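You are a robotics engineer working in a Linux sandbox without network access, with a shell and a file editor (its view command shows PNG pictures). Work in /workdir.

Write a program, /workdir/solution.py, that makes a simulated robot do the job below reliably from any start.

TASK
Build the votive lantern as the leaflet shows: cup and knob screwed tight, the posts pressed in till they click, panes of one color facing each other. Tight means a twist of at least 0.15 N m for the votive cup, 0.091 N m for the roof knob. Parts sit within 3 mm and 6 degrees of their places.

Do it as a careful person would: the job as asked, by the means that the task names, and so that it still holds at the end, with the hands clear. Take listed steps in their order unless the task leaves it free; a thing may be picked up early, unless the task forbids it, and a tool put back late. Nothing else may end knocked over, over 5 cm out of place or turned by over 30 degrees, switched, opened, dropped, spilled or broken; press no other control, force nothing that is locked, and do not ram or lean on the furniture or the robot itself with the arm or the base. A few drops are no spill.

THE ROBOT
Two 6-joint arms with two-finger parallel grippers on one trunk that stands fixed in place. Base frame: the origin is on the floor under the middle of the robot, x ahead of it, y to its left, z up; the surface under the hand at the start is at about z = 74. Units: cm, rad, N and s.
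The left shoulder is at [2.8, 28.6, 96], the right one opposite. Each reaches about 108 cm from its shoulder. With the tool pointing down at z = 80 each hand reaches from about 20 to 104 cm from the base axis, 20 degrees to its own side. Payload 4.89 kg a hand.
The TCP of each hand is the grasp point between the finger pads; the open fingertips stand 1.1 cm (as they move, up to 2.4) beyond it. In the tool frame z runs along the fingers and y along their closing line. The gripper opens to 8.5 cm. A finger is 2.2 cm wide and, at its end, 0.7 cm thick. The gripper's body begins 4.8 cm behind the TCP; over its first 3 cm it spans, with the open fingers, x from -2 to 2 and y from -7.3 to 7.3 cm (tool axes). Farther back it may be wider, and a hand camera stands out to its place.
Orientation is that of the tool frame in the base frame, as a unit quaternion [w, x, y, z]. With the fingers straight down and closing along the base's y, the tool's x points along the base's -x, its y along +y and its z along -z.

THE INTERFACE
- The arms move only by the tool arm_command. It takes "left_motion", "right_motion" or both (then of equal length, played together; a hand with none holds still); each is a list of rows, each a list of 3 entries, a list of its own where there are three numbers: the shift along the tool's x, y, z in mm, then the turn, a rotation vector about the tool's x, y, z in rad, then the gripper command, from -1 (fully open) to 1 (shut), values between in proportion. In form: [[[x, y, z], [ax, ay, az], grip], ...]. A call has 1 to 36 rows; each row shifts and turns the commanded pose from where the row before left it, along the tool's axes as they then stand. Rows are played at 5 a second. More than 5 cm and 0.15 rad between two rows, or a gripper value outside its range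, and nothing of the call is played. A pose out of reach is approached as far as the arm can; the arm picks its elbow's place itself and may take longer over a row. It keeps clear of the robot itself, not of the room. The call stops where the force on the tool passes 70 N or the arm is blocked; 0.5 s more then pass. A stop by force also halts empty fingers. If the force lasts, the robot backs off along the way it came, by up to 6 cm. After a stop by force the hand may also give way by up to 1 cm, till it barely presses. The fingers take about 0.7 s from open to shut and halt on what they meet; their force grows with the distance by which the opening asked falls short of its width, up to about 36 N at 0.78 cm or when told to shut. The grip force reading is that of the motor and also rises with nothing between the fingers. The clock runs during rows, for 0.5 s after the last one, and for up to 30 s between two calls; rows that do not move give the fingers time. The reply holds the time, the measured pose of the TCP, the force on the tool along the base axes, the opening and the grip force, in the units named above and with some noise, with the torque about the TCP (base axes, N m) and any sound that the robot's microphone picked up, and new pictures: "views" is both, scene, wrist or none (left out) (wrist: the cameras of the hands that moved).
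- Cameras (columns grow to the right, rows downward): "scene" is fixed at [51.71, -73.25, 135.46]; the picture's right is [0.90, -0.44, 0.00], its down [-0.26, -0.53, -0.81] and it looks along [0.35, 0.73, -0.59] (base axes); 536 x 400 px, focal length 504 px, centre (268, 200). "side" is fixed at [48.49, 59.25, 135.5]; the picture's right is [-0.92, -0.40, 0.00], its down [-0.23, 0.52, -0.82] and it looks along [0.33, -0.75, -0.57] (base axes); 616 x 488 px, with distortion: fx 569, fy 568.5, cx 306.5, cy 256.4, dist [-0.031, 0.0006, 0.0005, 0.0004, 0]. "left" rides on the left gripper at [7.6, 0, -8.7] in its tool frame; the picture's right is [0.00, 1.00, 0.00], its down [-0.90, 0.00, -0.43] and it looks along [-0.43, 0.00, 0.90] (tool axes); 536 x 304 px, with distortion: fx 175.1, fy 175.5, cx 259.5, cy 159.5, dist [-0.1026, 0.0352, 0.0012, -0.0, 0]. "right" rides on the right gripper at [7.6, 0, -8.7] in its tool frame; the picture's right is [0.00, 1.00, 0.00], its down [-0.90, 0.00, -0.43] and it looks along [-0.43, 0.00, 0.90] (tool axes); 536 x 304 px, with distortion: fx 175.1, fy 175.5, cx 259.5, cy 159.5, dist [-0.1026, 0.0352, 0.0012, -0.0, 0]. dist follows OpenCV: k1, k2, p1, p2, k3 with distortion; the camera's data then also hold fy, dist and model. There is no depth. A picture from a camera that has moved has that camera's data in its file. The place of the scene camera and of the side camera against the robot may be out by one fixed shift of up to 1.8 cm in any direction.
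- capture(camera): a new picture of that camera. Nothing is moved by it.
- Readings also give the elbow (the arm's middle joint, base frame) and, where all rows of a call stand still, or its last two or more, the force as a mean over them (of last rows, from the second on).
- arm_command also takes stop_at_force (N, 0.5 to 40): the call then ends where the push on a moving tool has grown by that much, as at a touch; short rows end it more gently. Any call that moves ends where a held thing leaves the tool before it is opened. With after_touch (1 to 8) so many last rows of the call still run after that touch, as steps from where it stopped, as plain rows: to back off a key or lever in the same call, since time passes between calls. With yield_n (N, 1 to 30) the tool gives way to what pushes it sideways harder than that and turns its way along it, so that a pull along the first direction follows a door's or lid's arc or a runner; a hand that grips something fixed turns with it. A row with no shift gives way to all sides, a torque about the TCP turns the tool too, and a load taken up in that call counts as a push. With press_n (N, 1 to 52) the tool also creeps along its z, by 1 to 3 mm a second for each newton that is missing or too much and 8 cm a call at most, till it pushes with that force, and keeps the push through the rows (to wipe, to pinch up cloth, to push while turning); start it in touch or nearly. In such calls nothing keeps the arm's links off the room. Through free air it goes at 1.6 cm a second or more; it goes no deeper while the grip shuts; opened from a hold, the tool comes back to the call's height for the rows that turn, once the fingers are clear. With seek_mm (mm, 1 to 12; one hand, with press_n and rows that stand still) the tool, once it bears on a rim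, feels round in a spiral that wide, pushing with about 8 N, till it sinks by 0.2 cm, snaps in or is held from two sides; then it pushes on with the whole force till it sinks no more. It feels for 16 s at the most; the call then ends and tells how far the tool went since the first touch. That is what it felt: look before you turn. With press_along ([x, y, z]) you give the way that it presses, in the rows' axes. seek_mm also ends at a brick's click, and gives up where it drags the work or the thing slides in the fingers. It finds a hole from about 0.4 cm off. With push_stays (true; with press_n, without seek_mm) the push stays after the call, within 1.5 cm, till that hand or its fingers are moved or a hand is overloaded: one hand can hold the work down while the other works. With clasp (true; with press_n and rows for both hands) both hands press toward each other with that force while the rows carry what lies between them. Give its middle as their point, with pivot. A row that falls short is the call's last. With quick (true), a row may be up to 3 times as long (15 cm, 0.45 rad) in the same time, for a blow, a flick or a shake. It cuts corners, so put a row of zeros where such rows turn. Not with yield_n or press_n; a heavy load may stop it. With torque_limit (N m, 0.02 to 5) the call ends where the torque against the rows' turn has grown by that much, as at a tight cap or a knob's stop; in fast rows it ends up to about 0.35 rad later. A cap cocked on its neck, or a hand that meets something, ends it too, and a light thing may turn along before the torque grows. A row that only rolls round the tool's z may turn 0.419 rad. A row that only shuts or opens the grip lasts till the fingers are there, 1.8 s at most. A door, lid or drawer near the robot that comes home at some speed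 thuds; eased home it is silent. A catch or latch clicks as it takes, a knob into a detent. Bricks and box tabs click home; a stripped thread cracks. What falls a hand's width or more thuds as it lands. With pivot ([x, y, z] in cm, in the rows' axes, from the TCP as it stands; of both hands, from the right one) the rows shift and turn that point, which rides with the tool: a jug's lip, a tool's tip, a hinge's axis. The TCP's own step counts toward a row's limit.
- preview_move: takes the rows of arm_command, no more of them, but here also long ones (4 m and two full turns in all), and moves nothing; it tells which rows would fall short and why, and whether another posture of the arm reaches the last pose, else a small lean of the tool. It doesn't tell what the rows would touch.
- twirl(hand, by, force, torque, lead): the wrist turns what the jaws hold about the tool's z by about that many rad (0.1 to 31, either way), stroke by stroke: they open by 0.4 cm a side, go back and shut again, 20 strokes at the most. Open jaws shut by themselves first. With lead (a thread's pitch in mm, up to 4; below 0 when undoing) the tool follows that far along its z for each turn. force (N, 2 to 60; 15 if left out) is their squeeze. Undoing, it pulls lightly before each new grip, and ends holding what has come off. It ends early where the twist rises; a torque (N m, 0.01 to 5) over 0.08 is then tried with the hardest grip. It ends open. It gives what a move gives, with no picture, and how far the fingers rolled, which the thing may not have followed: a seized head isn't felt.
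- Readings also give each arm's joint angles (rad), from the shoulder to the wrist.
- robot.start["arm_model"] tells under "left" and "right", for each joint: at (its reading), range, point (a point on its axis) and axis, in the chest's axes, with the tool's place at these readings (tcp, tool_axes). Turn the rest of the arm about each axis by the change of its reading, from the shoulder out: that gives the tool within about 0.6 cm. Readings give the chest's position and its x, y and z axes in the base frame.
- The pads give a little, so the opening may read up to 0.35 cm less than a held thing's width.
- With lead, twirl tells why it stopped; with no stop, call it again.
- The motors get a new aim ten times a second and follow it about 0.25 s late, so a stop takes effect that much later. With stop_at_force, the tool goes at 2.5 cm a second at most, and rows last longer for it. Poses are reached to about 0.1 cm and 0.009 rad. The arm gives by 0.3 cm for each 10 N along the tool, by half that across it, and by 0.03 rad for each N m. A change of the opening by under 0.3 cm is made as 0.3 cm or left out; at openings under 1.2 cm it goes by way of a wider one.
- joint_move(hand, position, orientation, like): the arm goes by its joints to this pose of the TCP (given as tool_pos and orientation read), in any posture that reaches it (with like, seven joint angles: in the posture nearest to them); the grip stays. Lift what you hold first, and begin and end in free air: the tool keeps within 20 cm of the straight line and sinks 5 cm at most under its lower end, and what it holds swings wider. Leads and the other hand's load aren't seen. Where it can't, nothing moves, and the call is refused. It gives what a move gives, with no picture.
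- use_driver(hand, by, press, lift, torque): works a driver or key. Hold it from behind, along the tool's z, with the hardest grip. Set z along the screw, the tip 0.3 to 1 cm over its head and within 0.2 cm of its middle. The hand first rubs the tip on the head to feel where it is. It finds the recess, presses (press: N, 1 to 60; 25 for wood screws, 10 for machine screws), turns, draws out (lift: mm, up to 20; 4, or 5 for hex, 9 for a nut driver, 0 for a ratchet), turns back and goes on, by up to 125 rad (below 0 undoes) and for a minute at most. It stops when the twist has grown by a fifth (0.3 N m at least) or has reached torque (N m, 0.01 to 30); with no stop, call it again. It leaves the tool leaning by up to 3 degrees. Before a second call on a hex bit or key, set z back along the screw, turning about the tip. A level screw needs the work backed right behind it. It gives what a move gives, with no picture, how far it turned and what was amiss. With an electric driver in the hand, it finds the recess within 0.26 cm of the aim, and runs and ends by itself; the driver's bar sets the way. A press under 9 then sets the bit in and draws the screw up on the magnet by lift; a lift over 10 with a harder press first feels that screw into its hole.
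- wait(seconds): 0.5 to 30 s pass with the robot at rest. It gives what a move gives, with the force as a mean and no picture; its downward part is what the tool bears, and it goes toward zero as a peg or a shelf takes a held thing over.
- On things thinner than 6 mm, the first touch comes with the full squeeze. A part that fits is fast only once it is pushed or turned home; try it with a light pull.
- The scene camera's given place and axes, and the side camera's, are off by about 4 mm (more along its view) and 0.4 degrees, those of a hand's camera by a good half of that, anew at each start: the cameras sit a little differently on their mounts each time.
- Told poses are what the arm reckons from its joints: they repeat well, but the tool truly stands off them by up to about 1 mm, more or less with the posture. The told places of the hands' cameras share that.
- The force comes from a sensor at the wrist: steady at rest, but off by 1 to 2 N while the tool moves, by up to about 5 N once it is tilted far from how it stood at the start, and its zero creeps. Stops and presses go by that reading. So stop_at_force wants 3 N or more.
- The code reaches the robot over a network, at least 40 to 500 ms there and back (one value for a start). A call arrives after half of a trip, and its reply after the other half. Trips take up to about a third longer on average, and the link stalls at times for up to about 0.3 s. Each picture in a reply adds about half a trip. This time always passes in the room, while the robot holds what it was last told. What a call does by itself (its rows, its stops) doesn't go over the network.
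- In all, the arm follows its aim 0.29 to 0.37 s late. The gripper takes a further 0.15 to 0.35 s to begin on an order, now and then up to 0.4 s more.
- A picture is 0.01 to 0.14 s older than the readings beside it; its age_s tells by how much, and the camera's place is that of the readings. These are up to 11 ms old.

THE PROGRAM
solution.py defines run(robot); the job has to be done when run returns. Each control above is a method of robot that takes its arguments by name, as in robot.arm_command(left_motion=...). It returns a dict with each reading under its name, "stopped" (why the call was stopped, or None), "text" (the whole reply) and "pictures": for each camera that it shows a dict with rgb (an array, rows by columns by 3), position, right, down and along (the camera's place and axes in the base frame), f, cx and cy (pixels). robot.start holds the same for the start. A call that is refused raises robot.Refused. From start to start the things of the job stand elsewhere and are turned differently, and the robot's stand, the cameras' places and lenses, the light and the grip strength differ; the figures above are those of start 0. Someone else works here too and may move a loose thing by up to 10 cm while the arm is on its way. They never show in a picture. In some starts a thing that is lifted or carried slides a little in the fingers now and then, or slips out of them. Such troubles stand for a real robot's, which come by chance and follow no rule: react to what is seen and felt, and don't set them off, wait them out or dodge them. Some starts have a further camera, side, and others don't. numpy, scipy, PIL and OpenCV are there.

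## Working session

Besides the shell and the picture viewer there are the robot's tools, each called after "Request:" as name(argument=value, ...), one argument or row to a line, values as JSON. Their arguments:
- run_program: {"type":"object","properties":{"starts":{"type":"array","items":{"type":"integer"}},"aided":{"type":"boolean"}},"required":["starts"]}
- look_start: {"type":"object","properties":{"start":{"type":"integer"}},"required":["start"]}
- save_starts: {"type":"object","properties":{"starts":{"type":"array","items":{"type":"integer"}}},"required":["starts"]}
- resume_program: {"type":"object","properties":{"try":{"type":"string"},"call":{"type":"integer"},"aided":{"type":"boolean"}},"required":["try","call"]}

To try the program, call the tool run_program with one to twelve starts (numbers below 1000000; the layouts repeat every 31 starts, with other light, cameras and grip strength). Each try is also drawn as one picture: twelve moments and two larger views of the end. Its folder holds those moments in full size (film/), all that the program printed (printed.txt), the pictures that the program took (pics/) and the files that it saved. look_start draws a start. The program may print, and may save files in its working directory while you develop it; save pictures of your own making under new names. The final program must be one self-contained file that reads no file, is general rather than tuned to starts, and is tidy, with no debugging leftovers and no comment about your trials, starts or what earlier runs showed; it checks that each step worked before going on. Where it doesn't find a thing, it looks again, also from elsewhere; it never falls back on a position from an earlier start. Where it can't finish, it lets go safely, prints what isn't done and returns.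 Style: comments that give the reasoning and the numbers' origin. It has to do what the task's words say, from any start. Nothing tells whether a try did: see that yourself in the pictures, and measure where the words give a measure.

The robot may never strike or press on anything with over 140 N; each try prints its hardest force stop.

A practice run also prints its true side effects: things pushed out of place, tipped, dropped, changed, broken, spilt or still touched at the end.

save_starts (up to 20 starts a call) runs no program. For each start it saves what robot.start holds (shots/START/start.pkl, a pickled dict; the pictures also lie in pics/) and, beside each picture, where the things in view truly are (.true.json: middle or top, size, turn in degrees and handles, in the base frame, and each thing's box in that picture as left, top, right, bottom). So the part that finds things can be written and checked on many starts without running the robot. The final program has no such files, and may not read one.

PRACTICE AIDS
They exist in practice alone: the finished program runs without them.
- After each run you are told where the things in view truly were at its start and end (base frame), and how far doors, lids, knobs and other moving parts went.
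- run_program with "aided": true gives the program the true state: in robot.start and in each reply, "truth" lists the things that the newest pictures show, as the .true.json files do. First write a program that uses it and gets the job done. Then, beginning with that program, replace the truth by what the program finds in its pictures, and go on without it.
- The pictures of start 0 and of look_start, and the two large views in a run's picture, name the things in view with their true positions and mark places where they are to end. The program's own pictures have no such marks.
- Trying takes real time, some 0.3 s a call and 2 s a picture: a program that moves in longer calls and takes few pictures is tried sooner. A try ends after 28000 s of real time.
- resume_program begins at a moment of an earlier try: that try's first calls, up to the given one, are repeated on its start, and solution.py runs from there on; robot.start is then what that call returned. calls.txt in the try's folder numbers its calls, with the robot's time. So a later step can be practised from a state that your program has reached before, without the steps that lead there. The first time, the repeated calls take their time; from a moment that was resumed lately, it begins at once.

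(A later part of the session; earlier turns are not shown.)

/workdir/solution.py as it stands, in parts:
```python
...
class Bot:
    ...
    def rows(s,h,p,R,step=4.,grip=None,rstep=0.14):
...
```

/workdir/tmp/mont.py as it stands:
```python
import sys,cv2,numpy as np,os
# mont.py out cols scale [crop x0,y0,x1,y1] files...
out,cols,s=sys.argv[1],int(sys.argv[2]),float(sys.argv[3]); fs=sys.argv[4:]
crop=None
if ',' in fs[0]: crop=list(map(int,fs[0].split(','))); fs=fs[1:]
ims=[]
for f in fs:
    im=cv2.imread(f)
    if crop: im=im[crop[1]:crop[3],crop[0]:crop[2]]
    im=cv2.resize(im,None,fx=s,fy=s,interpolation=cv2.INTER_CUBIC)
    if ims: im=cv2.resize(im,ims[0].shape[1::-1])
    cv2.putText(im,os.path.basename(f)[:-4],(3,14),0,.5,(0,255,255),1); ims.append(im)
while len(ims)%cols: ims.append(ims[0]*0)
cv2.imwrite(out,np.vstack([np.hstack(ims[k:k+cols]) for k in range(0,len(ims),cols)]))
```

View /workdir/tmp/a.png

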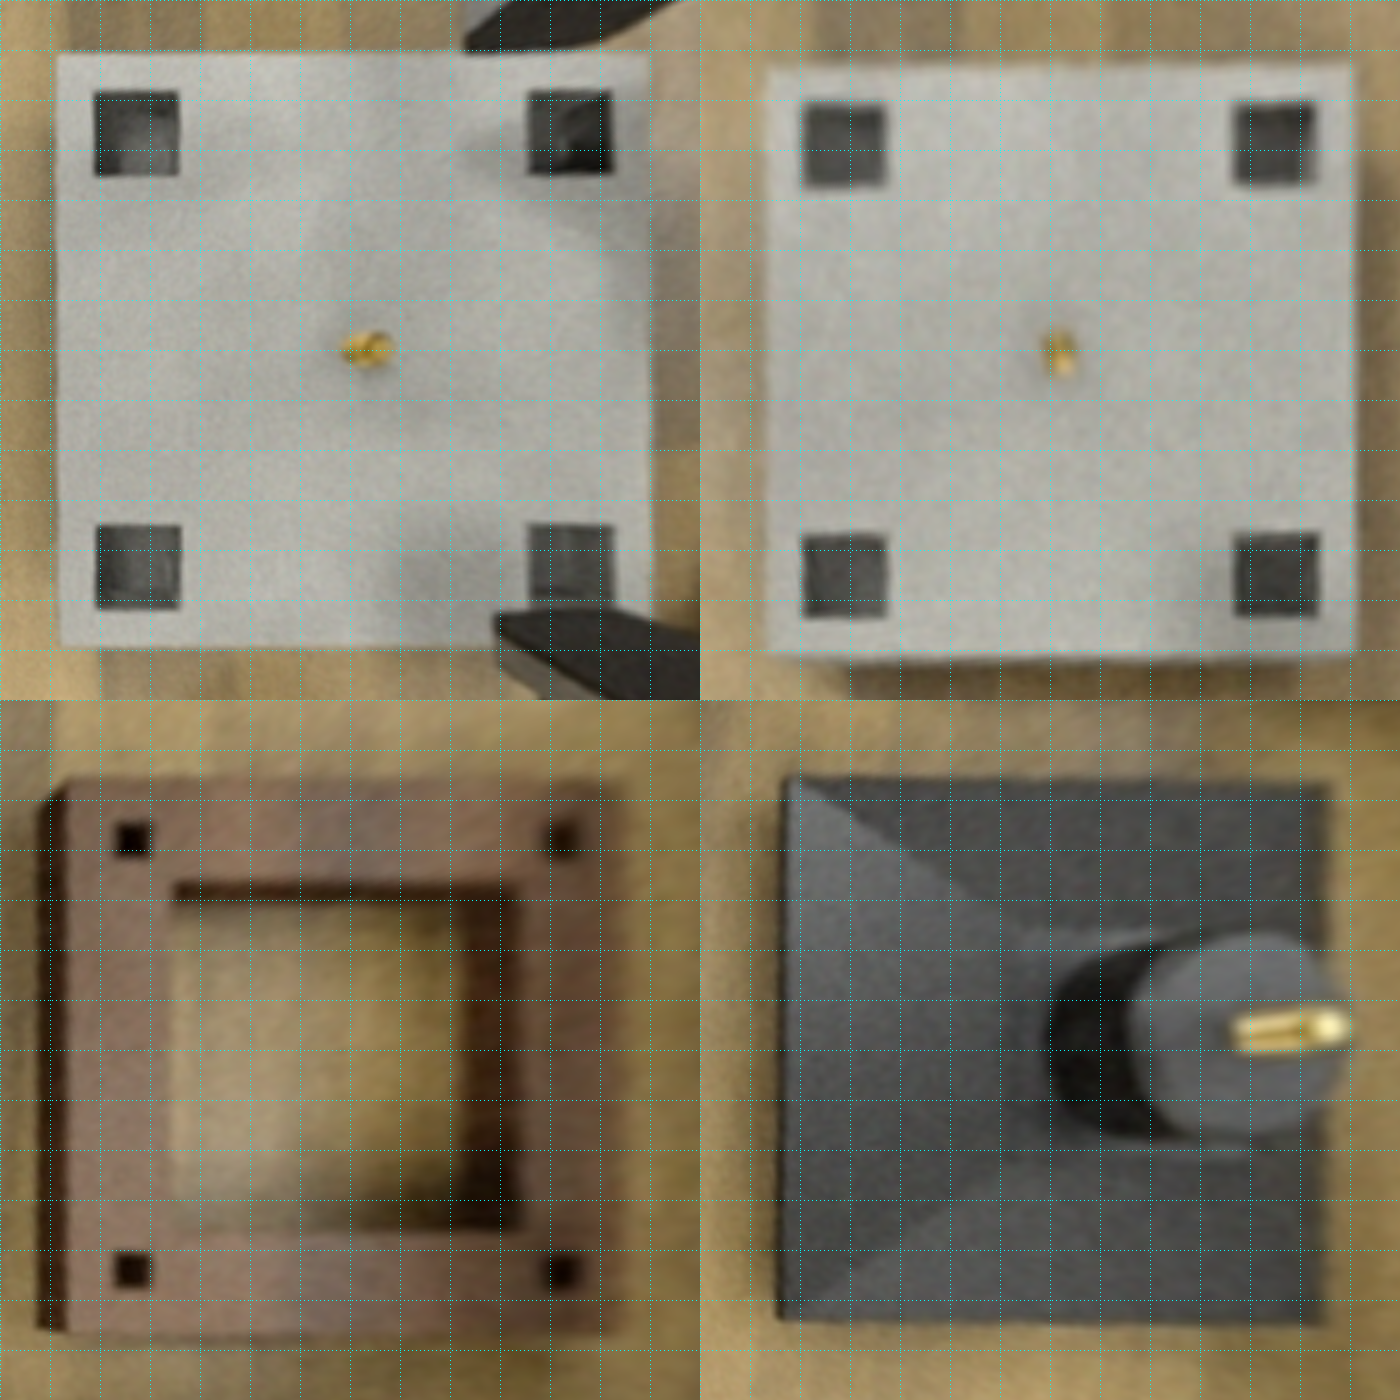

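```bash
cd /workdir; cat > dev/lib1.py <<'E'
import math, pickle, os, time
import numpy as np, cv2
from scipy.spatial.transform import Rotation as Rot
def rotz(a): return Rot.from_rotvec([0,0,a]).as_matrix()
def rotv(v): return Rot.from_rotvec(v).as_matrix()
DOWN=np.array([[-1.,0,0],[0,1,0],[0,0,-1]])
def tool_R(yaw,tilt=0.): return rotz(yaw)@rotv([0,-tilt,0])@DOWN
def q2R(q): return Rot.from_quat([q[1],q[2],q[3],q[0]]).as_matrix()
def wrap(a,p): return (a+p/2)%p-p/2
LOG=[]
Z=[0,0,0]
def G(op): return float(np.clip(1-2*op/8.5,-1,1))
class Arm:
    def __init__(s,robot,h):
        s.r=robot; s.h=h; s.last=robot.start; s.g=-1.; s.p,s.R=s.pose()
    def pose(s): return np.array(s.last[s.h+'_tool_pos'],float), q2R(s.last[s.h+'_orientation'])
    def show(s,tag=''):
        r=s.last;h=s.h
        extra=[l for l in r['text'].split('\n') if not any(l.startswith(k) for k in ('t:','left_','right_','chest','left joints','right joints'))]
        print(tag,'t',r['t'],r[h+'_tool_pos'],'F',r[h+'_contact_force'],'T',r[h+'_ft_torque'],'op',r[h+'_opening'],r[h+'_finger_force'],extra)
    def cmd(s,rows,**kw):
        for i in range(0,len(rows),36):
            s.last=s.r.arm_command(**{s.h+'_motion':rows[i:i+36]},**kw)
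            if s.last['stopped']: break
        return s.last
    def move(s,p,R=None,step=4.,tag=None,**kw):
        p=np.array(p,float); R=s.R if R is None else R
        rv=Rot.from_matrix(s.R.T@R).as_rotvec()
        n=max(1,math.ceil(np.linalg.norm(p-s.p)/step),math.ceil(np.linalg.norm(rv)/0.14))
        out=[];Rc=s.R
        for i in range(n):
            out.append([(Rc.T@(p-s.p)/n*10).tolist(),(rv/n).tolist(),s.g]); Rc=Rc@rotv(rv/n)
        r=s.cmd(out,**kw)
        pp,RR=s.pose()
        if r['stopped']:
            if "row's line" in r['stopped']:
                d=(p-s.p)/np.linalg.norm(p-s.p); s.p=s.p+d*((pp-s.p)@d); s.R=R
            else: s.p,s.R=pp,RR
        elif 'press_n' in kw: s.p,s.R=pp,RR
        else:
            s.p,s.R=p,R
            if np.linalg.norm(pp-p)>0.13: print('  off',np.round(pp-p,2),np.round(Rot.from_matrix(RR.T@R).as_rotvec(),3))
        if tag or r['stopped']: s.show(tag or '')
        return r
    def up(s,dz,**kw): return s.move(s.p+[0,0,dz],**kw)
    def z(s,z,**kw): return s.move([s.p[0],s.p[1],z],**kw)
    def grip(s,op,tag=None):
        s.g=G(op); s.cmd([[Z,Z,s.g]])
        if tag: s.show(tag)
    def press(s,n,rows=3,tag='press',**kw):
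        s.cmd([[Z,Z,s.g]]*rows,press_n=n,press_along=(s.R.T@[0,0,-1.]).tolist(),**kw); s.show(tag); s.p,s.R=s.pose()
    def twirl(s,**kw):
        s.last=s.r.twirl(hand=s.h,**kw); s.show('twirl'); s.p,s.R=s.pose(); s.g=G(s.last[s.h+'_opening'])
    def snap(s,tag='',cam=None):
        r=s.r.capture(camera=cam or s.h)
        LOG.append((tag,cam or s.h,dict(r),{k:v for k,v in s.last.items() if k!='pictures'}))
        return r
def save(name='log.pkl'): pickle.dump(LOG,open(name,'wb'))
def tr(r,*names):
    for t in r['truth']:
        if any(n in t['name'] for n in names): print('    ',t['name'],t['centre'],t['yaw'],t['tilt'],t['foot_top_z'])
E
cat > dev/ex3.py <<'E'
def run(robot):
    L=Arm(robot,'left'); R=Arm(robot,'right')
    B=np.array([79.5,-5.2,77]); by=np.radians(-3)
    L.g=-1; L.z(98); L.move([60,35,100],tool_R(0))
    R.move([78.7,-18.8,96],tool_R(0)); R.z(78.6); R.grip(3.5,'candle'); R.snap('candle'); R.z(90); R.snap('candle');R.move([B[0],B[1],90]); R.z(84); R.snap('candle'); R.z(80,step=.3,stop_at_force=4,tag='candle down')
    tr(R.snap(cam='side'),'candle','cup'); R.grip(6); R.z(98); tr(R.snap('candle'),'candle','cup'); R.move([55,-40,100])
    posts=[[72.8,9.3],[77.8,9.9],[82.7,10.4],[87.7,11.0]]
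    offs=[[0,0],[0.1,0],[0,0.2],[0.2,0.2]]
    for i,(sx,sy) in enumerate([(1,-1),(1,1),(-1,-1),(-1,1)]):
        L.grip(4.5)
        L.move(posts[i]+[92],tool_R(np.radians(6))); L.z(84.0); L.grip(0,'post'); L.snap('post'); L.z(90,step=1,tag='lift'); L.z(97.5); L.snap('post');
        if i==0: L.snap('post','side'); L.snap('post','scene')
        S=B+rotz(by)@[4.3*sx,4.3*sy,0]+(offs[i]+[0])
        L.move([S[0],S[1],97.5],tool_R(by)); L.z(87.2); L.snap('postover'); L.snap('postover','side')
        L.z(83,step=.3,stop_at_force=5,tag='touch')
        if L.p[2]>86.1:
            L.press(10,seek_mm=4,tag='seek')
        for n in (10,20,30,45):
            L.press(n,rows=5,tag=f'press{n}')
            if 'click' in L.last['text']: break
        L.snap('postin')
        L.grip(4.5); L.z(93); tr(L.snap('post'),'post','base')
    L.move([60,35,100],tool_R(0))
    L.snap('end','side')
    save()
E
cat dev/lib1.py dev/ex3.py > solution.py; tail -3 runs/004_start0/calls.txt
```

```text
61 150.2 s arm_command
62 150.2 s capture
63 150.3 s capture
```

Request:
resume_program(
  try="004_start0",
  call=63,
  aided=true,
)

```text
start 0: the program ran to its end; ended at 300 s after 106 calls; force stops 0; side effects: none; picture: runs/005_start0/film.png
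truly, at the start (base frame, cm): lantern base middle [79.6, -5.2, 76.0], turned 177.0 degrees; votive candle middle [78.7, -18.8, 76.1], turned -48.0 degrees; orange glass pane middle [74.1, -37.8, 79.3], turned -63.0 degrees; green glass pane middle [78.0, -35.8, 79.3], turned -63.0 degrees; orange glass pane middle [81.9, -33.8, 79.3], turned -63.0 degrees; green glass pane middle [85.9, -31.8, 79.3], turned -63.0 degrees; lantern top frame middle [97.2, -2.6, 74.6], turned -85.0 degrees; lantern roof middle [94.9, -16.3, 76.8], turned -83.0 degrees; votive cup middle [83.2, 25.4, 75.7], turned 41.0 degrees; lantern post middle [72.8, 9.3, 80.5], turned 6.0 degrees; lantern post middle [77.8, 9.9, 80.5], turned 6.0 degrees; lantern post middle [82.7, 10.4, 80.5], turned 6.0 degrees; lantern post middle [87.7, 11.0, 80.5], turned 6.0 degrees; roof knob middle [91.3, 23.0, 75.0], turned -152.0 degrees; lantern post holder middle [80.3, 10.2, 75.2], turned 6.0 degrees
truly, at the end (base frame, cm): lantern base middle [79.5, -5.2, 76.0], turned 177.0 degrees; votive candle middle [79.6, -5.2, 80.8], turned -43.0 degrees; orange glass pane middle [74.1, -37.8, 79.3], turned -63.0 degrees; green glass pane middle [78.0, -35.8, 79.3], turned -63.0 degrees; orange glass pane middle [81.9, -33.8, 79.3], turned -63.0 degrees; green glass pane middle [85.9, -31.8, 79.3], turned -63.0 degrees; lantern top frame middle [97.2, -2.6, 74.6], turned -85.0 degrees; lantern roof middle [94.9, -16.3, 76.8], turned -83.0 degrees; votive cup middle [79.5, -5.2, 78.7], turned 46.0 degrees; lantern post middle [91.7, -2.5, 76.1], turned -175.0 degrees; lantern post middle [84.1, -1.1, 81.8], turned -3.0 degrees; lantern post middle [75.0, -9.3, 81.8], turned -3.0 degrees; lantern post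 middle [75.5, -0.7, 81.9], turned -3.0 degrees; roof knob middle [91.3, 23.0, 75.0], turned -152.0 degrees; glass pane holder middle [80.0, -34.8, 75.1], turned -63.0 degrees; lantern post holder middle [80.2, 10.2, 75.2], turned 6.0 degrees
 the force on the tool changed by as much as was asked; the commanded pose now lies on the row's line, as far along as the tool got"]
press10 t 260.9 [75.08, -9.18, 83.04] F [-1.6, -1.4, 9.0] T [-0.01, 0.08, -0.02] op 1.59 35.5 []
press20 t 262.6 [75.07, -9.17, 83.03] F [-2.6, -0.9, 19.4] T [-0.06, 0.07, -0.01] op 1.59 36.0 []
press30 t 264.4 [75.11, -9.24, 82.89] F [0.0, -2.2, 28.3] T [0.13, 0.61, -0.02] op 1.59 35.9 ['heard: snap']
press45 t 266.1 [75.15, -9.24, 82.87] F [-1.0, -1.2, 43.7] T [0.23, 0.84, -0.02] op 1.59 36.0 []
  off [-0.17  0.13 -2.48] [0.01  0.004 0.   ]
     lantern base [79.5, -5.2, 76.0] 177.0 0 [74.0, 78.0]
     lantern post [91.7, -2.5, 76.1] -175.0 78 [73.9, 78.2]
     lantern post [84.1, -1.1, 81.8] -3.0 0 [75.8, 87.7]
     lantern post [75.0, -9.3, 81.8] -3.0 0 [75.8, 87.7]
     lantern post [87.7, 11.0, 80.5] 6.0 0 [74.6, 86.5]
     lantern post holder [80.2, 10.2, 75.2] 6.0 0 [74.0, 76.4]
  off [-0.16 -0.03 -2.28] [ 0.008  0.004 -0.001]
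  off [-0.1   0.04 -2.3 ] [ 0.006  0.006 -0.001]
post t 277.4 [87.63, 11.1, 81.71] F [-1.2, -1.1, 0.4] T [-0.02, -0.08, 0.0] op 1.59 36.1 []
  off [-0.16  0.11 -2.3 ] [ 0.008  0.006 -0.001]
lift t 279.5 [87.54, 11.11, 87.7] F [-0.8, -0.1, -1.0] T [-0.01, -0.11, -0.04] op 1.59 35.9 []
  off [-0.21  0.09 -2.34] [ 0.006  0.006 -0.001]
  off [-0.21  0.11 -2.41] [ 0.006  0.008 -0.004]
  off [-0.16  0.15 -2.42] [ 0.006  0.008 -0.004]
touch t 285.9 [75.49, -0.32, 84.11] F [0.3, -0.1, 0.5] T [-0.02, -0.02, -0.01] op 1.59 35.5 ["stopped in row 5 (left hand): the force on the tool changed by as much as was asked; the commanded pose now lies on the row's line, as far along as the tool got"]
press10 t 287.6 [75.49, -0.34, 84.11] F [-2.9, 0.4, 10.4] T [0.15, -0.02, 0.01] op 1.59 35.6 []
press20 t 289.4 [75.49, -0.38, 84.1] F [-4.5, 1.6, 19.1] T [0.15, 0.13, 0.02] op 1.59 36.1 []
press30 t 291.1 [75.51, -0.43, 84.09] F [-7.6, 2.8, 30.0] T [0.39, 0.19, 0.05] op 1.59 35.3 []
press45 t 292.8 [75.49, -0.43, 84.07] F [-6.8, 2.9, 44.0] T [0.43, 0.46, 0.04] op 1.59 35.2 []
  off [ 0.1   0.17 -2.34] [-0.012 -0.008  0.   ]
     lantern base [79.5, -5.2, 76.0] 177.0 0 [74.0, 78.0]
     lantern post [91.7, -2.5, 76.1] -175.0 78 [73.9, 78.2]
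     lantern post [84.1, -1.1, 81.8] -3.0 0 [75.8, 87.7]
     lantern post [75.0, -9.3, 81.8] -3.0 0 [75.8, 87.7]
     lantern post [75.5, -0.5, 81.9] -3.0 2 [75.9, 87.9]
     lantern post holder [80.2, 10.2, 75.2] 6.0 0 [74.0, 76.4]
  off [ 0.1   0.23 -2.6 ] [-0.008 -0.012 -0.002]
```

```bash
cd /workdir; cat $(ls -d runs/* | tail -1)/printed.txt | cut -c1-400
```

```text
  off [-0.03  0.13 -0.05] [-0.002 -0.002 -0.002]
candle t 161.3 [78.66, -18.75, 78.64] F [0.2, 0.0, 0.3] T [-0.02, 0.03, 0.0] op 3.8 17.0 []
candle down t 167.4 [79.52, -5.16, 83.26] F [0.2, -0.5, 0.4] T [0.05, 0.03, 0.0] op 3.8 16.8 ["stopped in row 5 (right hand): the force on the tool changed by as much as was asked; the commanded pose now lies on the row's line, as far along as the tool got"]
     votive candle [79.5, -5.1, 80.8] -48.0 0 [78.6, 82.9]
     votive cup [79.5, -5.2, 78.7] 46.0 0 [77.0, 80.4]
     votive candle [79.5, -5.1, 80.8] -48.0 0 [78.6, 82.9]
     votive cup [79.5, -5.2, 78.7] 46.0 0 [77.0, 80.4]
post t 182.8 [72.76, 9.32, 83.96] F [-0.6, 0.0, 1.0] T [0.04, -0.11, 0.0] op 1.59 35.8 []
lift t 184.9 [72.78, 9.28, 89.9] F [-0.7, -0.6, -0.8] T [0.09, -0.09, -0.03] op 1.59 35.7 []
  off [-2.54  4.33 -0.25] [-0.004  0.004  0.032]
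  off [-2.43  4.25  2.76] [-0.003  0.022  0.034]
touch t 191.1 [81.17, -5.49, 89.99] F [-0.8, -0.2, 3.4] T [0.01, -0.08, -0.01] op 1.59 35.8 ["stopped in row 3 (left hand): the force on the tool changed by as much as was asked; the commanded pose now lies on the row's line, as far along as the tool got"]
seek t 208.5 [81.31, -5.51, 89.97] F [-1.2, 0.2, 6.9] T [0.09, -0.06, -0.02] op 1.59 36.1 ['the left tool went since the first touch: [0.13, -0.07, 0.0]']
press10 t 210.2 [81.3, -5.53, 89.97] F [-0.7, 0.5, 9.8] T [0.1, -0.07, -0.03] op 1.59 36.0 []
press20 t 211.9 [81.31, -5.5, 89.97] F [-2.1, -0.3, 19.8] T [0.1, 0.06, -0.01] op 1.59 36.1 []
press30 t 213.7 [81.28, -5.54, 89.97] F [-2.3, 1.3, 29.5] T [0.19, 0.11, -0.02] op 1.59 35.8 []
press45 t 215.4 [81.26, -5.52, 89.97] F [-3.9, 0.8, 45.2] T [0.18, 0.26, -0.03] op 1.59 35.6 []
  off [ 0.07  0.06 -2.59] [ 0.002 -0.004 -0.002]
     lantern base [79.5, -5.2, 76.0] 178.0 0 [74.0, 78.0]
     lantern post [89.0, -6.8, 79.1] 114.0 95 [77.7, 80.6]
     lantern post [77.8, 9.9, 80.5] 6.0 0 [74.6, 86.5]
     lantern post [82.7, 10.4, 80.5] 6.0 0 [74.6, 86.5]
     lantern post [87.7, 11.0, 80.5] 6.0 0 [74.6, 86.5]
     lantern post holder [80.3, 10.2, 75.2] 6.0 0 [74.0, 76.4]
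  off [ 0.05  0.07 -2.48] [-0.001 -0.01   0.001]
  off [-0.01  0.08 -2.29] [-0.001 -0.01  -0.001]
post t 225.2 [77.78, 9.96, 81.72] F [-1.8, 0.2, 5.3] T [0.0, -0.17, -0.02] op 1.59 35.6 []
  off [ 0.    0.06 -2.5 ] [ 0.003 -0.016 -0.001]
lift t 227.3 [77.8, 9.96, 87.5] F [-0.4, -0.3, -0.6] T [0.03, -0.06, -0.03] op 1.59 36.0 []
  off [ 0.09  0.03 -2.52] [ 0.001 -0.012 -0.001]
  off [-0.03  0.1  -2.65] [ 0.002 -0.006  0.006]
  off [ 0.    0.03 -2.55] [ 0.002 -0.008  0.   ]
touch t 234.1 [84.09, -1.12, 83.04] F [-0.2, 0.0, 0.5] T [-0.02, 0.05, 0.0] op 1.59 35.7 ["stopped in row 8 (left hand): the force on the tool changed by as much as was asked; the commanded pose now lies on the row's line, as far along as the tool got"]
press10 t 235.8 [84.08, -1.12, 83.02] F [-1.9, 0.4, 8.8] T [0.05, 0.08, 0.01] op 1.59 35.6 []
press20 t 237.5 [84.05, -1.06, 82.93] F [-7.3, 3.4, 19.7] T [-0.07, 0.23, -0.04] op 1.59 35.5 ['heard: snap']
press30 t 239.3 [84.05, -1.06, 82.92] F [-8.9, 4.4, 29.6] T [0.03, 0.38, -0.06] op 1.59 36.0 []
press45 t 241.0 [84.06, -1.07, 82.9] F [-9.0, 4.0, 44.8] T [0.14, 0.52, -0.06] op 1.59 35.7 []
  off [ 0.15 -0.05 -2.55] [ 0.    -0.    -0.002]
     lantern base [79.6, -5.2, 76.0] 177.0 0 [74.0, 78.0]
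     lantern post [91.7, -2.5, 76.1] -175.0 78 [73.9, 78.2]
     lantern post [84.1, -1.1, 81.8] -3.0 0 [75.8, 87.7]
     lantern post [82.7, 10.5, 80.5] 6.0 0 [74.6, 86.5]
     lantern post [87.7, 11.0, 80.5] 6.0 0 [74.6, 86.5]
     lantern post holder [80.3, 10.2, 75.2] 6.0 0 [74.0, 76.4]
  off [ 0.   -0.03 -2.54] [ 0.006 -0.002 -0.001]
  off [ 0.1  -0.02 -2.33] [ 0.006  0.    -0.001]
post t 249.9 [82.82, 10.41, 81.69] F [-1.3, 0.3, 4.5] T [0.06, -0.05, 0.0] op 1.59 35.9 []
  off [ 0.04 -0.07 -2.53] [ 0.006  0.002 -0.001]
lift t 252.0 [82.74, 10.33, 87.47] F [-0.4, -0.4, -0.9] T [0.04, -0.06, -0.02] op 1.59 35.9 []
  off [ 0.07 -0.09 -2.54] [ 0.006  0.002 -0.001]
  off [ 0.07 -0.05 -2.67] [-0.002 -0.002  0.002]
  off [ 0.07 -0.06 -2.59] [-0.002 -0.002  0.002]
touch t 259.1 [75.06, -9.15, 83.06] F [-0.1, -1.2, 1.0] T [0.0, -0.04, 0.0] op 1.59 36.1 ["stopped in row 8 (left hand): the force on the tool changed by as much as was asked; the commanded pose now lies on the row's line, as far along as the tool got"]
press10 t 260.9 [75.08, -9.18, 83.04] F [-1.6, -1.4, 9.0] T [-0.01, 0.08, -0.02] op 1.59 35.5 []
press20 t 262.6 [75.07, -9.17, 83.03] F [-2.6, -0.9, 19.4] T [-0.06, 0.07, -0.01] op 1.59 36.0 []
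press30 t 264.4 [75.11, -9.24, 82.89] F [0.0, -2.2, 28.3] T [0.13, 0.61, -0.02] op 1.59 35.9 ['heard: snap']
press45 t 266.1 [75.15, -9.24, 82.87] F [-1.0, -1.2, 43.7] T [0.23, 0.84, -0.02] op 1.59 36.0 []
  off [-0.17  0.13 -2.48] [0.01  0.004 0.   ]
     lantern base [79.5, -5.2, 76.0] 177.0 0 [74.0, 78.0]
     lantern post [91.7, -2.5, 76.1] -175.0 78 [73.9, 78.2]
     lantern post [84.1, -1.1, 81.8] -3.0 0 [75.8, 87.7]
     lantern post [75.0, -9.3, 81.8] -3.0 0 [75.8, 87.7]
     lantern post [87.7, 11.0, 80.5] 6.0 0 [74.6, 86.5]
     lantern post holder [80.2, 10.2, 75.2] 6.0 0 [74.0, 76.4]
  off [-0.16 -0.03 -2.28] [ 0.008  0.004 -0.001]
  off [-0.1   0.04 -2.3 ] [ 0.006  0.006 -0.001]
post t 277.4 [87.63, 11.1, 81.71] F [-1.2, -1.1, 0.4] T [-0.02, -0.08, 0.0] op 1.59 36.1 []
  off [-0.16  0.11 -2.3 ] [ 0.008  0.006 -0.001]
lift t 279.5 [87.54, 11.11, 87.7] F [-0.8, -0.1, -1.0] T [-0.01, -0.11, -0.04] op 1.59 35.9 []
  off [-0.21  0.09 -2.34] [ 0.006  0.006 -0.001]
  off [-0.21  0.11 -2.41] [ 0.006  0.008 -0.004]
  off [-0.16  0.15 -2.42] [ 0.006  0.008 -0.004]
touch t 285.9 [75.49, -0.32, 84.11] F [0.3, -0.1, 0.5] T [-0.02, -0.02, -0.01] op 1.59 35.5 ["stopped in row 5 (left hand): the force on the tool changed by as much as was asked; the commanded pose now lies on the row's line, as far along as the tool got"]
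press10 t 287.6 [75.49, -0.34, 84.11] F [-2.9, 0.4, 10.4] T [0.15, -0.02, 0.01] op 1.59 35.6 []
press20 t 289.4 [75.49, -0.38, 84.1] F [-4.5, 1.6, 19.1] T [0.15, 0.13, 0.02] op 1.59 36.1 []
press30 t 291.1 [75.51, -0.43, 84.09] F [-7.6, 2.8, 30.0] T [0.39, 0.19, 0.05] op 1.59 35.3 []
press45 t 292.8 [75.49, -0.43, 84.07] F [-6.8, 2.9, 44.0] T [0.43, 0.46, 0.04] op 1.59 35.2 []
  off [ 0.1   0.17 -2.34] [-0.012 -0.008  0.   ]
     lantern base [79.5, -5.2, 76.0] 177.0 0 [74.0, 78.0]
     lantern post [91.7, -2.5, 76.1] -175.0 78 [73.9, 78.2]
     lantern post [84.1, -1.1, 81.8] -3.0 0 [75.8, 87.7]
     lantern post [75.0, -9.3, 81.8] -3.0 0 [75.8, 87.7]
     lantern post [75.5, -0.5, 81.9] -3.0 2 [75.9, 87.9]
     lantern post holder [80.2, 10.2, 75.2] 6.0 0 [74.0, 76.4]
  off [ 0.1   0.23 -2.6 ] [-0.008 -0.012 -0.002]
```

```bash
cd /workdir; cat > dev/ex4.py <<'E'
def run(robot):
    L=Arm(robot,'left'); R=Arm(robot,'right')
    B=np.array([79.55,-5.2,77]); by=np.radians(-2.7)
    L.g=-1; L.z(98); L.move([60,35,100],tool_R(0))
    R.move([78.7,-18.8,96],tool_R(0)); R.z(78.6); R.grip(3.5,'candle');  R.z(90); R.move([B[0],B[1],90]); R.z(84); R.z(80,step=.3,stop_at_force=4,tag='candle down')
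    R.grip(6); R.z(98); R.move([55,-40,100])
    posts=[[72.8,9.3],[77.8,9.9],[82.7,10.4],[87.7,11.0]]
    for i,(sx,sy,tilt,k) in enumerate([(1,-1,0.45,0),(-1,-1,0,0),(1,1,0,0),(-1,1,0,0)]):
        L.grip(4.0)
        L.move(posts[i]+[92],tool_R(np.radians(6),tilt)); L.z(84.0); L.grip(0,'post'); L.snap('post'); L.z(90,step=1,tag='lift'); L.z(95); L.snap('post');
        S=B+rotz(by)@[4.3*sx,4.3*sy,0]
        if i==3: L.z(98.5)
        L.move([S[0],S[1],L.p[2]],tool_R(by,tilt)); L.z(87.2); L.snap('postover')
        L.z(83,step=.3,stop_at_force=5,tag='touch')
        z0=L.p[2]
        for n in range(8):
            L.up(-0.3,step=0.1,tag=f'push{n}')
            if 'snap' in L.last['text']: break
        L.z(L.pose()[0][2],tag='relax')
        L.snap('postin')
        L.grip(4.0); L.z(93); tr(L.snap('post'),'post','base')
    L.grip(8.5)
    L.move([B[0]+2,B[1],93],tool_R(0,0.1)); L.snap('posts')
    L.move([B[0]+4,B[1],92],tool_R(0,0.3)); L.snap('posts')
    L.move([60,35,100],tool_R(0))
    L.snap('end','side')
    # gripper shape
    for yaw in (-1.16,0.41):
        for op in (8.5,4,1.6):
            L.move([62,22,95],tool_R(yaw)); L.grip(op); L.snap('shape','side')
    L.move([60,35,100],tool_R(0))
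    save()
E
cat dev/lib1.py dev/ex4.py > solution.py
```

```text
(no output)
```

Request:
resume_program(
  try="004_start0",
  call=63,
  aided=true,
)

```text
start 0: the program ran to its end; ended at 307 s after 129 calls; force stops 0; side effects: none; picture: runs/006_start0/film.png
truly, at the start (base frame, cm): lantern base middle [79.6, -5.2, 76.0], turned 177.0 degrees; votive candle middle [78.7, -18.8, 76.1], turned -48.0 degrees; orange glass pane middle [74.1, -37.8, 79.3], turned -63.0 degrees; green glass pane middle [78.0, -35.8, 79.3], turned -63.0 degrees; orange glass pane middle [81.9, -33.8, 79.3], turned -63.0 degrees; green glass pane middle [85.9, -31.8, 79.3], turned -63.0 degrees; lantern top frame middle [97.2, -2.6, 74.6], turned -85.0 degrees; lantern roof middle [94.9, -16.3, 76.8], turned -83.0 degrees; votive cup middle [83.2, 25.4, 75.7], turned 41.0 degrees; lantern post middle [72.8, 9.3, 80.5], turned 6.0 degrees; lantern post middle [77.8, 9.9, 80.5], turned 6.0 degrees; lantern post middle [82.7, 10.4, 80.5], turned 6.0 degrees; lantern post middle [87.7, 11.0, 80.5], turned 6.0 degrees; roof knob middle [91.3, 23.0, 75.0], turned -152.0 degrees; lantern post holder middle [80.3, 10.2, 75.2], turned 6.0 degrees
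truly, at the end (base frame, cm): lantern base middle [79.5, -5.2, 76.0], turned 177.0 degrees; votive candle middle [79.6, -5.2, 80.8], turned -48.0 degrees; orange glass pane middle [74.1, -37.8, 79.3], turned -63.0 degrees; green glass pane middle [78.0, -35.8, 79.3], turned -63.0 degrees; orange glass pane middle [81.9, -33.8, 79.3], turned -63.0 degrees; green glass pane middle [85.9, -31.8, 79.3], turned -63.0 degrees; lantern top frame middle [97.2, -2.6, 74.6], turned -85.0 degrees; lantern roof middle [94.9, -16.3, 76.8], turned -83.0 degrees; votive cup middle [79.5, -5.2, 78.7], turned 46.0 degrees; lantern post middle [83.6, -9.7, 81.8], turned -3.0 degrees; lantern post middle [75.1, -9.3, 81.8], turned -2.0 degrees; lantern post middle [84.0, -1.1, 81.9], turned -3.0 degrees; lantern post middle [75.4, -0.7, 81.8], turned -3.0 degrees; roof knob middle [91.3, 23.0, 75.0], turned -152.0 degrees; glass pane holder middle [80.0, -34.8, 75.1], turned -63.0 degrees; lantern post holder middle [80.3, 10.2, 75.2], turned 6.0 degrees
.1, 0.04, -0.02] op 1.59 35.6 []
  off [ 0.16 -0.03  1.45] [0.002 0.01  0.003]
push4 t 246.5 [84.21, -1.14, 85.23] F [-1.2, 0.3, 23.3] T [0.08, -0.08, -0.01] op 1.59 35.8 []
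  off [ 0.15 -0.05  1.01] [0.002 0.01  0.003]
push5 t 247.8 [84.2, -1.16, 84.49] F [0.3, 0.6, 16.7] T [0.06, -0.11, -0.01] op 1.59 35.4 []
  off [ 0.18 -0.04  1.3 ] [0.    0.008 0.003]
push6 t 249.1 [84.23, -1.15, 84.48] F [-1.2, 0.4, 21.5] T [0.05, -0.02, 0.0] op 1.59 35.7 []
  off [ 0.24 -0.07  1.54] [0.002 0.014 0.003]
push7 t 250.5 [84.29, -1.18, 84.42] F [0.2, 1.1, 24.9] T [0.08, -0.1, -0.01] op 1.59 35.2 []
relax t 251.4 [84.13, -1.15, 84.47] F [1.3, 0.1, 0.9] T [0.04, -0.28, -0.02] op 1.59 35.7 []
     lantern base [79.5, -5.2, 76.0] 177.0 0 [74.0, 78.0]
     lantern post [83.6, -9.7, 81.8] -3.0 0 [75.8, 87.7]
     lantern post [75.1, -9.3, 81.8] -2.0 0 [75.8, 87.7]
     lantern post [84.0, -1.1, 81.9] -3.0 0 [75.9, 87.8]
     lantern post [87.7, 11.0, 80.5] 6.0 0 [74.6, 86.5]
     lantern post holder [80.3, 10.2, 75.2] 6.0 0 [74.0, 76.4]
post t 259.5 [87.73, 11.04, 83.97] F [-0.6, 0.0, 0.1] T [-0.08, -0.09, -0.01] op 1.59 35.6 []
lift t 261.6 [87.78, 11.01, 89.97] F [-0.7, -0.1, -0.9] T [-0.01, -0.09, -0.03] op 1.59 36.1 []
touch t 269.5 [75.5, -0.7, 85.29] F [-0.3, -0.2, 0.6] T [0.01, -0.06, -0.01] op 1.59 36.0 ["stopped in row 9 (left hand): the force on the tool changed by as much as was asked; the commanded pose now lies on the row's line, as far along as the tool got"]
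  off [ 0.05 -0.01  0.3 ] [ 0.006 -0.     0.003]
push0 t 270.8 [75.51, -0.71, 85.29] F [-0.8, 0.2, 5.7] T [0.06, 0.05, -0.01] op 1.59 35.6 []
  off [ 0.06 -0.03  0.59] [ 0.006 -0.002  0.003]
push1 t 272.1 [75.52, -0.73, 85.28] F [-2.0, 0.9, 11.7] T [0.07, 0.13, -0.02] op 1.59 35.7 []
  off [ 0.1  -0.06  0.88] [ 0.006 -0.     0.003]
push2 t 273.5 [75.56, -0.76, 85.27] F [-2.7, 1.3, 16.9] T [0.08, 0.16, -0.02] op 1.59 35.4 []
  off [ 0.04 -0.02  1.08] [0.004 0.004 0.003]
push3 t 274.9 [75.5, -0.72, 85.17] F [-5.3, 2.6, 21.0] T [0.04, 0.07, -0.02] op 1.59 36.5 ['heard: snap']
relax t 275.8 [75.5, -0.72, 85.17] F [-0.8, 0.4, 0.7] T [-0.04, -0.17, -0.06] op 1.59 35.7 []
     lantern base [79.5, -5.2, 76.0] 177.0 0 [74.0, 78.0]
     lantern post [83.6, -9.7, 81.8] -3.0 0 [75.8, 87.7]
     lantern post [75.1, -9.3, 81.8] -2.0 0 [75.8, 87.7]
     lantern post [84.0, -1.1, 81.9] -3.0 0 [75.9, 87.8]
     lantern post [75.4, -0.7, 81.8] -3.0 0 [75.8, 87.7]
     lantern post holder [80.3, 10.2, 75.2] 6.0 0 [74.0, 76.4]
```

```bash
cd /workdir; cat $(ls -d runs/* | tail -1)/printed.txt | cut -c1-200; tail -1 $(ls -d runs/* | tail -1)/calls.txt
```

```text
candle t 162.9 [78.69, -18.75, 78.65] F [-0.3, 0.0, 0.4] T [-0.01, -0.04, 0.0] op 3.8 17.5 []
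candle down t 168.5 [79.56, -5.17, 83.28] F [0.1, -0.7, 0.8] T [0.11, 0.01, 0.0] op 3.8 16.7 ["stopped in row 5 (right hand): the force on the tool changed by as much as was asked; the commanded pose 
  off [ 0.   -0.05 -0.13] [ 0.002 -0.006  0.004]
post t 181.1 [72.82, 9.28, 83.88] F [0.0, -0.1, -0.4] T [0.05, -0.02, 0.01] op 1.59 36.0 []
  off [-0.02  0.01 -0.14] [-0.001 -0.002  0.002]
lift t 183.1 [72.78, 9.31, 89.86] F [0.3, -0.6, -1.1] T [0.1, -0.01, 0.03] op 1.59 36.1 []
  off [ 0.07 -0.06 -0.15] [-0.001  0.     0.002]
touch t 190.1 [83.67, -9.69, 85.22] F [0.0, -0.8, 0.2] T [0.11, -0.05, 0.06] op 1.59 35.7 ["stopped in row 9 (left hand): the force on the tool changed by as much as was asked; the commanded pose now 
  off [0.03 0.01 0.29] [-0.001  0.     0.002]
push0 t 191.4 [83.67, -9.69, 85.21] F [-0.7, -0.1, 4.5] T [0.1, -0.03, 0.03] op 1.59 36.1 []
  off [0.02 0.01 0.58] [0.001 0.002 0.002]
push1 t 192.8 [83.66, -9.69, 85.2] F [-1.1, 0.0, 8.7] T [0.19, 0.01, 0.06] op 1.59 36.0 []
  off [0.02 0.01 0.88] [0.001 0.004 0.002]
push2 t 194.1 [83.66, -9.69, 85.2] F [-1.8, 0.6, 13.7] T [0.21, 0.08, 0.06] op 1.59 35.8 []
  off [ 0.01 -0.    1.17] [0.001 0.004 0.002]
push3 t 195.4 [83.65, -9.7, 85.19] F [-2.3, 0.9, 16.8] T [0.26, 0.11, 0.05] op 1.59 35.4 []
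  off [ 0.04 -0.01  1.46] [0.001 0.006 0.002]
push4 t 196.8 [83.68, -9.71, 85.18] F [-2.2, 1.3, 20.7] T [0.27, 0.12, 0.04] op 1.59 36.0 []
  off [0.03 0.01 1.68] [0.002 0.012 0.004]
push5 t 198.1 [83.67, -9.69, 85.1] F [-6.4, 4.3, 23.8] T [0.23, -0.01, 0.02] op 1.59 36.0 ['heard: snap']
relax t 199.0 [83.68, -9.68, 85.11] F [-1.3, -0.4, -0.4] T [0.13, -0.36, 0.07] op 1.59 35.8 []
     lantern base [79.5, -5.2, 76.0] 177.0 0 [74.0, 78.0]
     lantern post [83.6, -9.7, 81.8] -3.0 0 [75.8, 87.7]
     lantern post [77.8, 9.9, 80.5] 6.0 0 [74.6, 86.5]
     lantern post [82.7, 10.4, 80.5] 6.0 0 [74.6, 86.5]
     lantern post [87.7, 11.0, 80.5] 6.0 0 [74.6, 86.5]
     lantern post holder [80.3, 10.2, 75.2] 6.0 0 [74.0, 76.4]
post t 207.6 [77.89, 9.9, 84.03] F [-1.0, -0.1, 0.4] T [-0.02, -0.14, -0.01] op 1.59 36.0 []
lift t 209.6 [77.86, 9.91, 90.07] F [-0.4, -0.5, -0.5] T [0.05, -0.07, -0.02] op 1.59 35.6 []
touch t 216.4 [75.15, -9.33, 85.36] F [0.2, 0.0, 0.8] T [0.04, -0.04, 0.0] op 1.59 35.8 ["stopped in row 9 (left hand): the force on the tool changed by as much as was asked; the commanded pose now li
  off [ 0.11 -0.04  0.29] [-0.    -0.004  0.005]
push0 t 217.7 [75.16, -9.33, 85.35] F [-0.8, 0.8, 6.2] T [0.02, -0.01, -0.01] op 1.59 35.5 []
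  off [ 0.13 -0.04  0.59] [-0.    -0.004  0.005]
push1 t 219.1 [75.18, -9.33, 85.35] F [-1.2, 1.1, 11.1] T [0.06, 0.06, -0.02] op 1.59 35.9 []
  off [ 0.15 -0.04  0.87] [-0.    -0.004  0.005]
push2 t 220.4 [75.2, -9.33, 85.33] F [-1.8, 1.3, 16.2] T [0.12, 0.09, -0.02] op 1.59 35.6 []
  off [ 0.12 -0.01  1.08] [-0.002  0.     0.005]
push3 t 221.8 [75.17, -9.3, 85.24] F [-1.6, 1.5, 17.7] T [0.15, 0.06, -0.03] op 1.59 35.3 ['heard: snap']
relax t 222.7 [75.16, -9.29, 85.24] F [2.4, -1.3, 0.7] T [0.0, -0.16, -0.05] op 1.59 35.7 []
     lantern base [79.5, -5.2, 76.0] 177.0 0 [74.0, 78.0]
     lantern post [83.6, -9.7, 81.8] -3.0 0 [75.8, 87.7]
     lantern post [75.1, -9.3, 81.8] -2.0 0 [75.8, 87.7]
     lantern post [82.7, 10.4, 80.5] 6.0 0 [74.6, 86.5]
     lantern post [87.7, 11.0, 80.5] 6.0 0 [74.6, 86.5]
     lantern post holder [80.3, 10.2, 75.2] 6.0 0 [74.0, 76.4]
post t 231.0 [82.75, 10.4, 83.95] F [-0.7, 0.0, 0.4] T [0.05, -0.1, -0.01] op 1.59 35.9 []
lift t 233.1 [82.74, 10.39, 89.99] F [0.0, 0.0, -0.8] T [-0.01, 0.0, -0.02] op 1.59 36.2 []
touch t 239.8 [84.1, -1.13, 85.28] F [-0.5, -0.1, 0.2] T [0.04, -0.06, -0.01] op 1.59 35.9 ["stopped in row 9 (left hand): the force on the tool changed by as much as was asked; the commanded pose now
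  off [ 0.04 -0.02  0.29] [ 0.002 -0.     0.003]
push0 t 241.1 [84.09, -1.13, 85.27] F [-0.8, 0.1, 5.4] T [0.07, 0.03, -0.01] op 1.59 36.0 []
  off [ 0.04 -0.03  0.59] [0.004 0.002 0.003]
push1 t 242.4 [84.09, -1.14, 85.27] F [-2.2, 0.8, 11.0] T [0.05, -0.01, -0.01] op 1.59 36.1 []
  off [ 0.04 -0.03  0.88] [0.004 0.002 0.003]
push2 t 243.8 [84.09, -1.14, 85.26] F [-2.6, 0.9, 15.6] T [0.1, 0.09, 0.0] op 1.59 35.8 []
  off [ 0.13 -0.04  1.18] [0.004 0.006 0.003]
push3 t 245.1 [84.18, -1.15, 85.26] F [-1.9, 1.2, 19.5] T [0.1, 0.04, -0.02] op 1.59 35.6 []
  off [ 0.16 -0.03  1.45] [0.002 0.01  0.003]
push4 t 246.5 [84.21, -1.14, 85.23] F [-1.2, 0.3, 23.3] T [0.08, -0.08, -0.01] op 1.59 35.8 []
  off [ 0.15 -0.05  1.01] [0.002 0.01  0.003]
push5 t 247.8 [84.2, -1.16, 84.49] F [0.3, 0.6, 16.7] T [0.06, -0.11, -0.01] op 1.59 35.4 []
  off [ 0.18 -0.04  1.3 ] [0.    0.008 0.003]
push6 t 249.1 [84.23, -1.15, 84.48] F [-1.2, 0.4, 21.5] T [0.05, -0.02, 0.0] op 1.59 35.7 []
  off [ 0.24 -0.07  1.54] [0.002 0.014 0.003]
push7 t 250.5 [84.29, -1.18, 84.42] F [0.2, 1.1, 24.9] T [0.08, -0.1, -0.01] op 1.59 35.2 []
relax t 251.4 [84.13, -1.15, 84.47] F [1.3, 0.1, 0.9] T [0.04, -0.28, -0.02] op 1.59 35.7 []
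     lantern base [79.5, -5.2, 76.0] 177.0 0 [74.0, 78.0]
     lantern post [83.6, -9.7, 81.8] -3.0 0 [75.8, 87.7]
     lantern post [75.1, -9.3, 81.8] -2.0 0 [75.8, 87.7]
     lantern post [84.0, -1.1, 81.9] -3.0 0 [75.9, 87.8]
     lantern post [87.7, 11.0, 80.5] 6.0 0 [74.6, 86.5]
     lantern post holder [80.3, 10.2, 75.2] 6.0 0 [74.0, 76.4]
post t 259.5 [87.73, 11.04, 83.97] F [-0.6, 0.0, 0.1] T [-0.08, -0.09, -0.01] op 1.59 35.6 []
lift t 261.6 [87.78, 11.01, 89.97] F [-0.7, -0.1, -0.9] T [-0.01, -0.09, -0.03] op 1.59 36.1 []
touch t 269.5 [75.5, -0.7, 85.29] F [-0.3, -0.2, 0.6] T [0.01, -0.06, -0.01] op 1.59 36.0 ["stopped in row 9 (left hand): the force on the tool changed by as much as was asked; the commanded pose now 
  off [ 0.05 -0.01  0.3 ] [ 0.006 -0.     0.003]
push0 t 270.8 [75.51, -0.71, 85.29] F [-0.8, 0.2, 5.7] T [0.06, 0.05, -0.01] op 1.59 35.6 []
  off [ 0.06 -0.03  0.59] [ 0.006 -0.002  0.003]
push1 t 272.1 [75.52, -0.73, 85.28] F [-2.0, 0.9, 11.7] T [0.07, 0.13, -0.02] op 1.59 35.7 []
  off [ 0.1  -0.06  0.88] [ 0.006 -0.     0.003]
push2 t 273.5 [75.56, -0.76, 85.27] F [-2.7, 1.3, 16.9] T [0.08, 0.16, -0.02] op 1.59 35.4 []
  off [ 0.04 -0.02  1.08] [0.004 0.004 0.003]
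push3 t 274.9 [75.5, -0.72, 85.17] F [-5.3, 2.6, 21.0] T [0.04, 0.07, -0.02] op 1.59 36.5 ['heard: snap']
relax t 275.8 [75.5, -0.72, 85.17] F [-0.8, 0.4, 0.7] T [-0.04, -0.17, -0.06] op 1.59 35.7 []
     lantern base [79.5, -5.2, 76.0] 177.0 0 [74.0, 78.0]
     lantern post [83.6, -9.7, 81.8] -3.0 0 [75.8, 87.7]
     lantern post [75.1, -9.3, 81.8] -2.0 0 [75.8, 87.7]
     lantern post [84.0, -1.1, 81.9] -3.0 0 [75.9, 87.8]
     lantern post [75.4, -0.7, 81.8] -3.0 0 [75.8, 87.7]
     lantern post holder [80.3, 10.2, 75.2] 6.0 0 [74.0, 76.4]
192 306.6 s arm_command
```

```bash
cd /workdir; ls runs/006_start0/pics | grep png | tr '\n' ' '; P=runs/006_start0/pics; python3 tmp/mont.py tmp/a.png 3 1.5 280,0,616,420 $(ls $P/*side.png | tail -6); python3 tmp/mont.py tmp/b.png 3 1 $(ls $P/*left.png | tail -21)
```

```text
077_side.png 097_left.png 100_left.png 104_left.png 114_left.png 117_left.png 123_left.png 126_left.png 129_left.png 137_left.png 140_left.png 146_left.png 149_left.png 152_left.png 164_left.png 167_left.png 173_left.png 176_left.png 180_left.png 188_left.png 191_left.png 194_left.png 196_left.png 199_side.png 202_side.png 205_side.png 208_side.png 211_side.png 215_side.png 218_side.png 
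```

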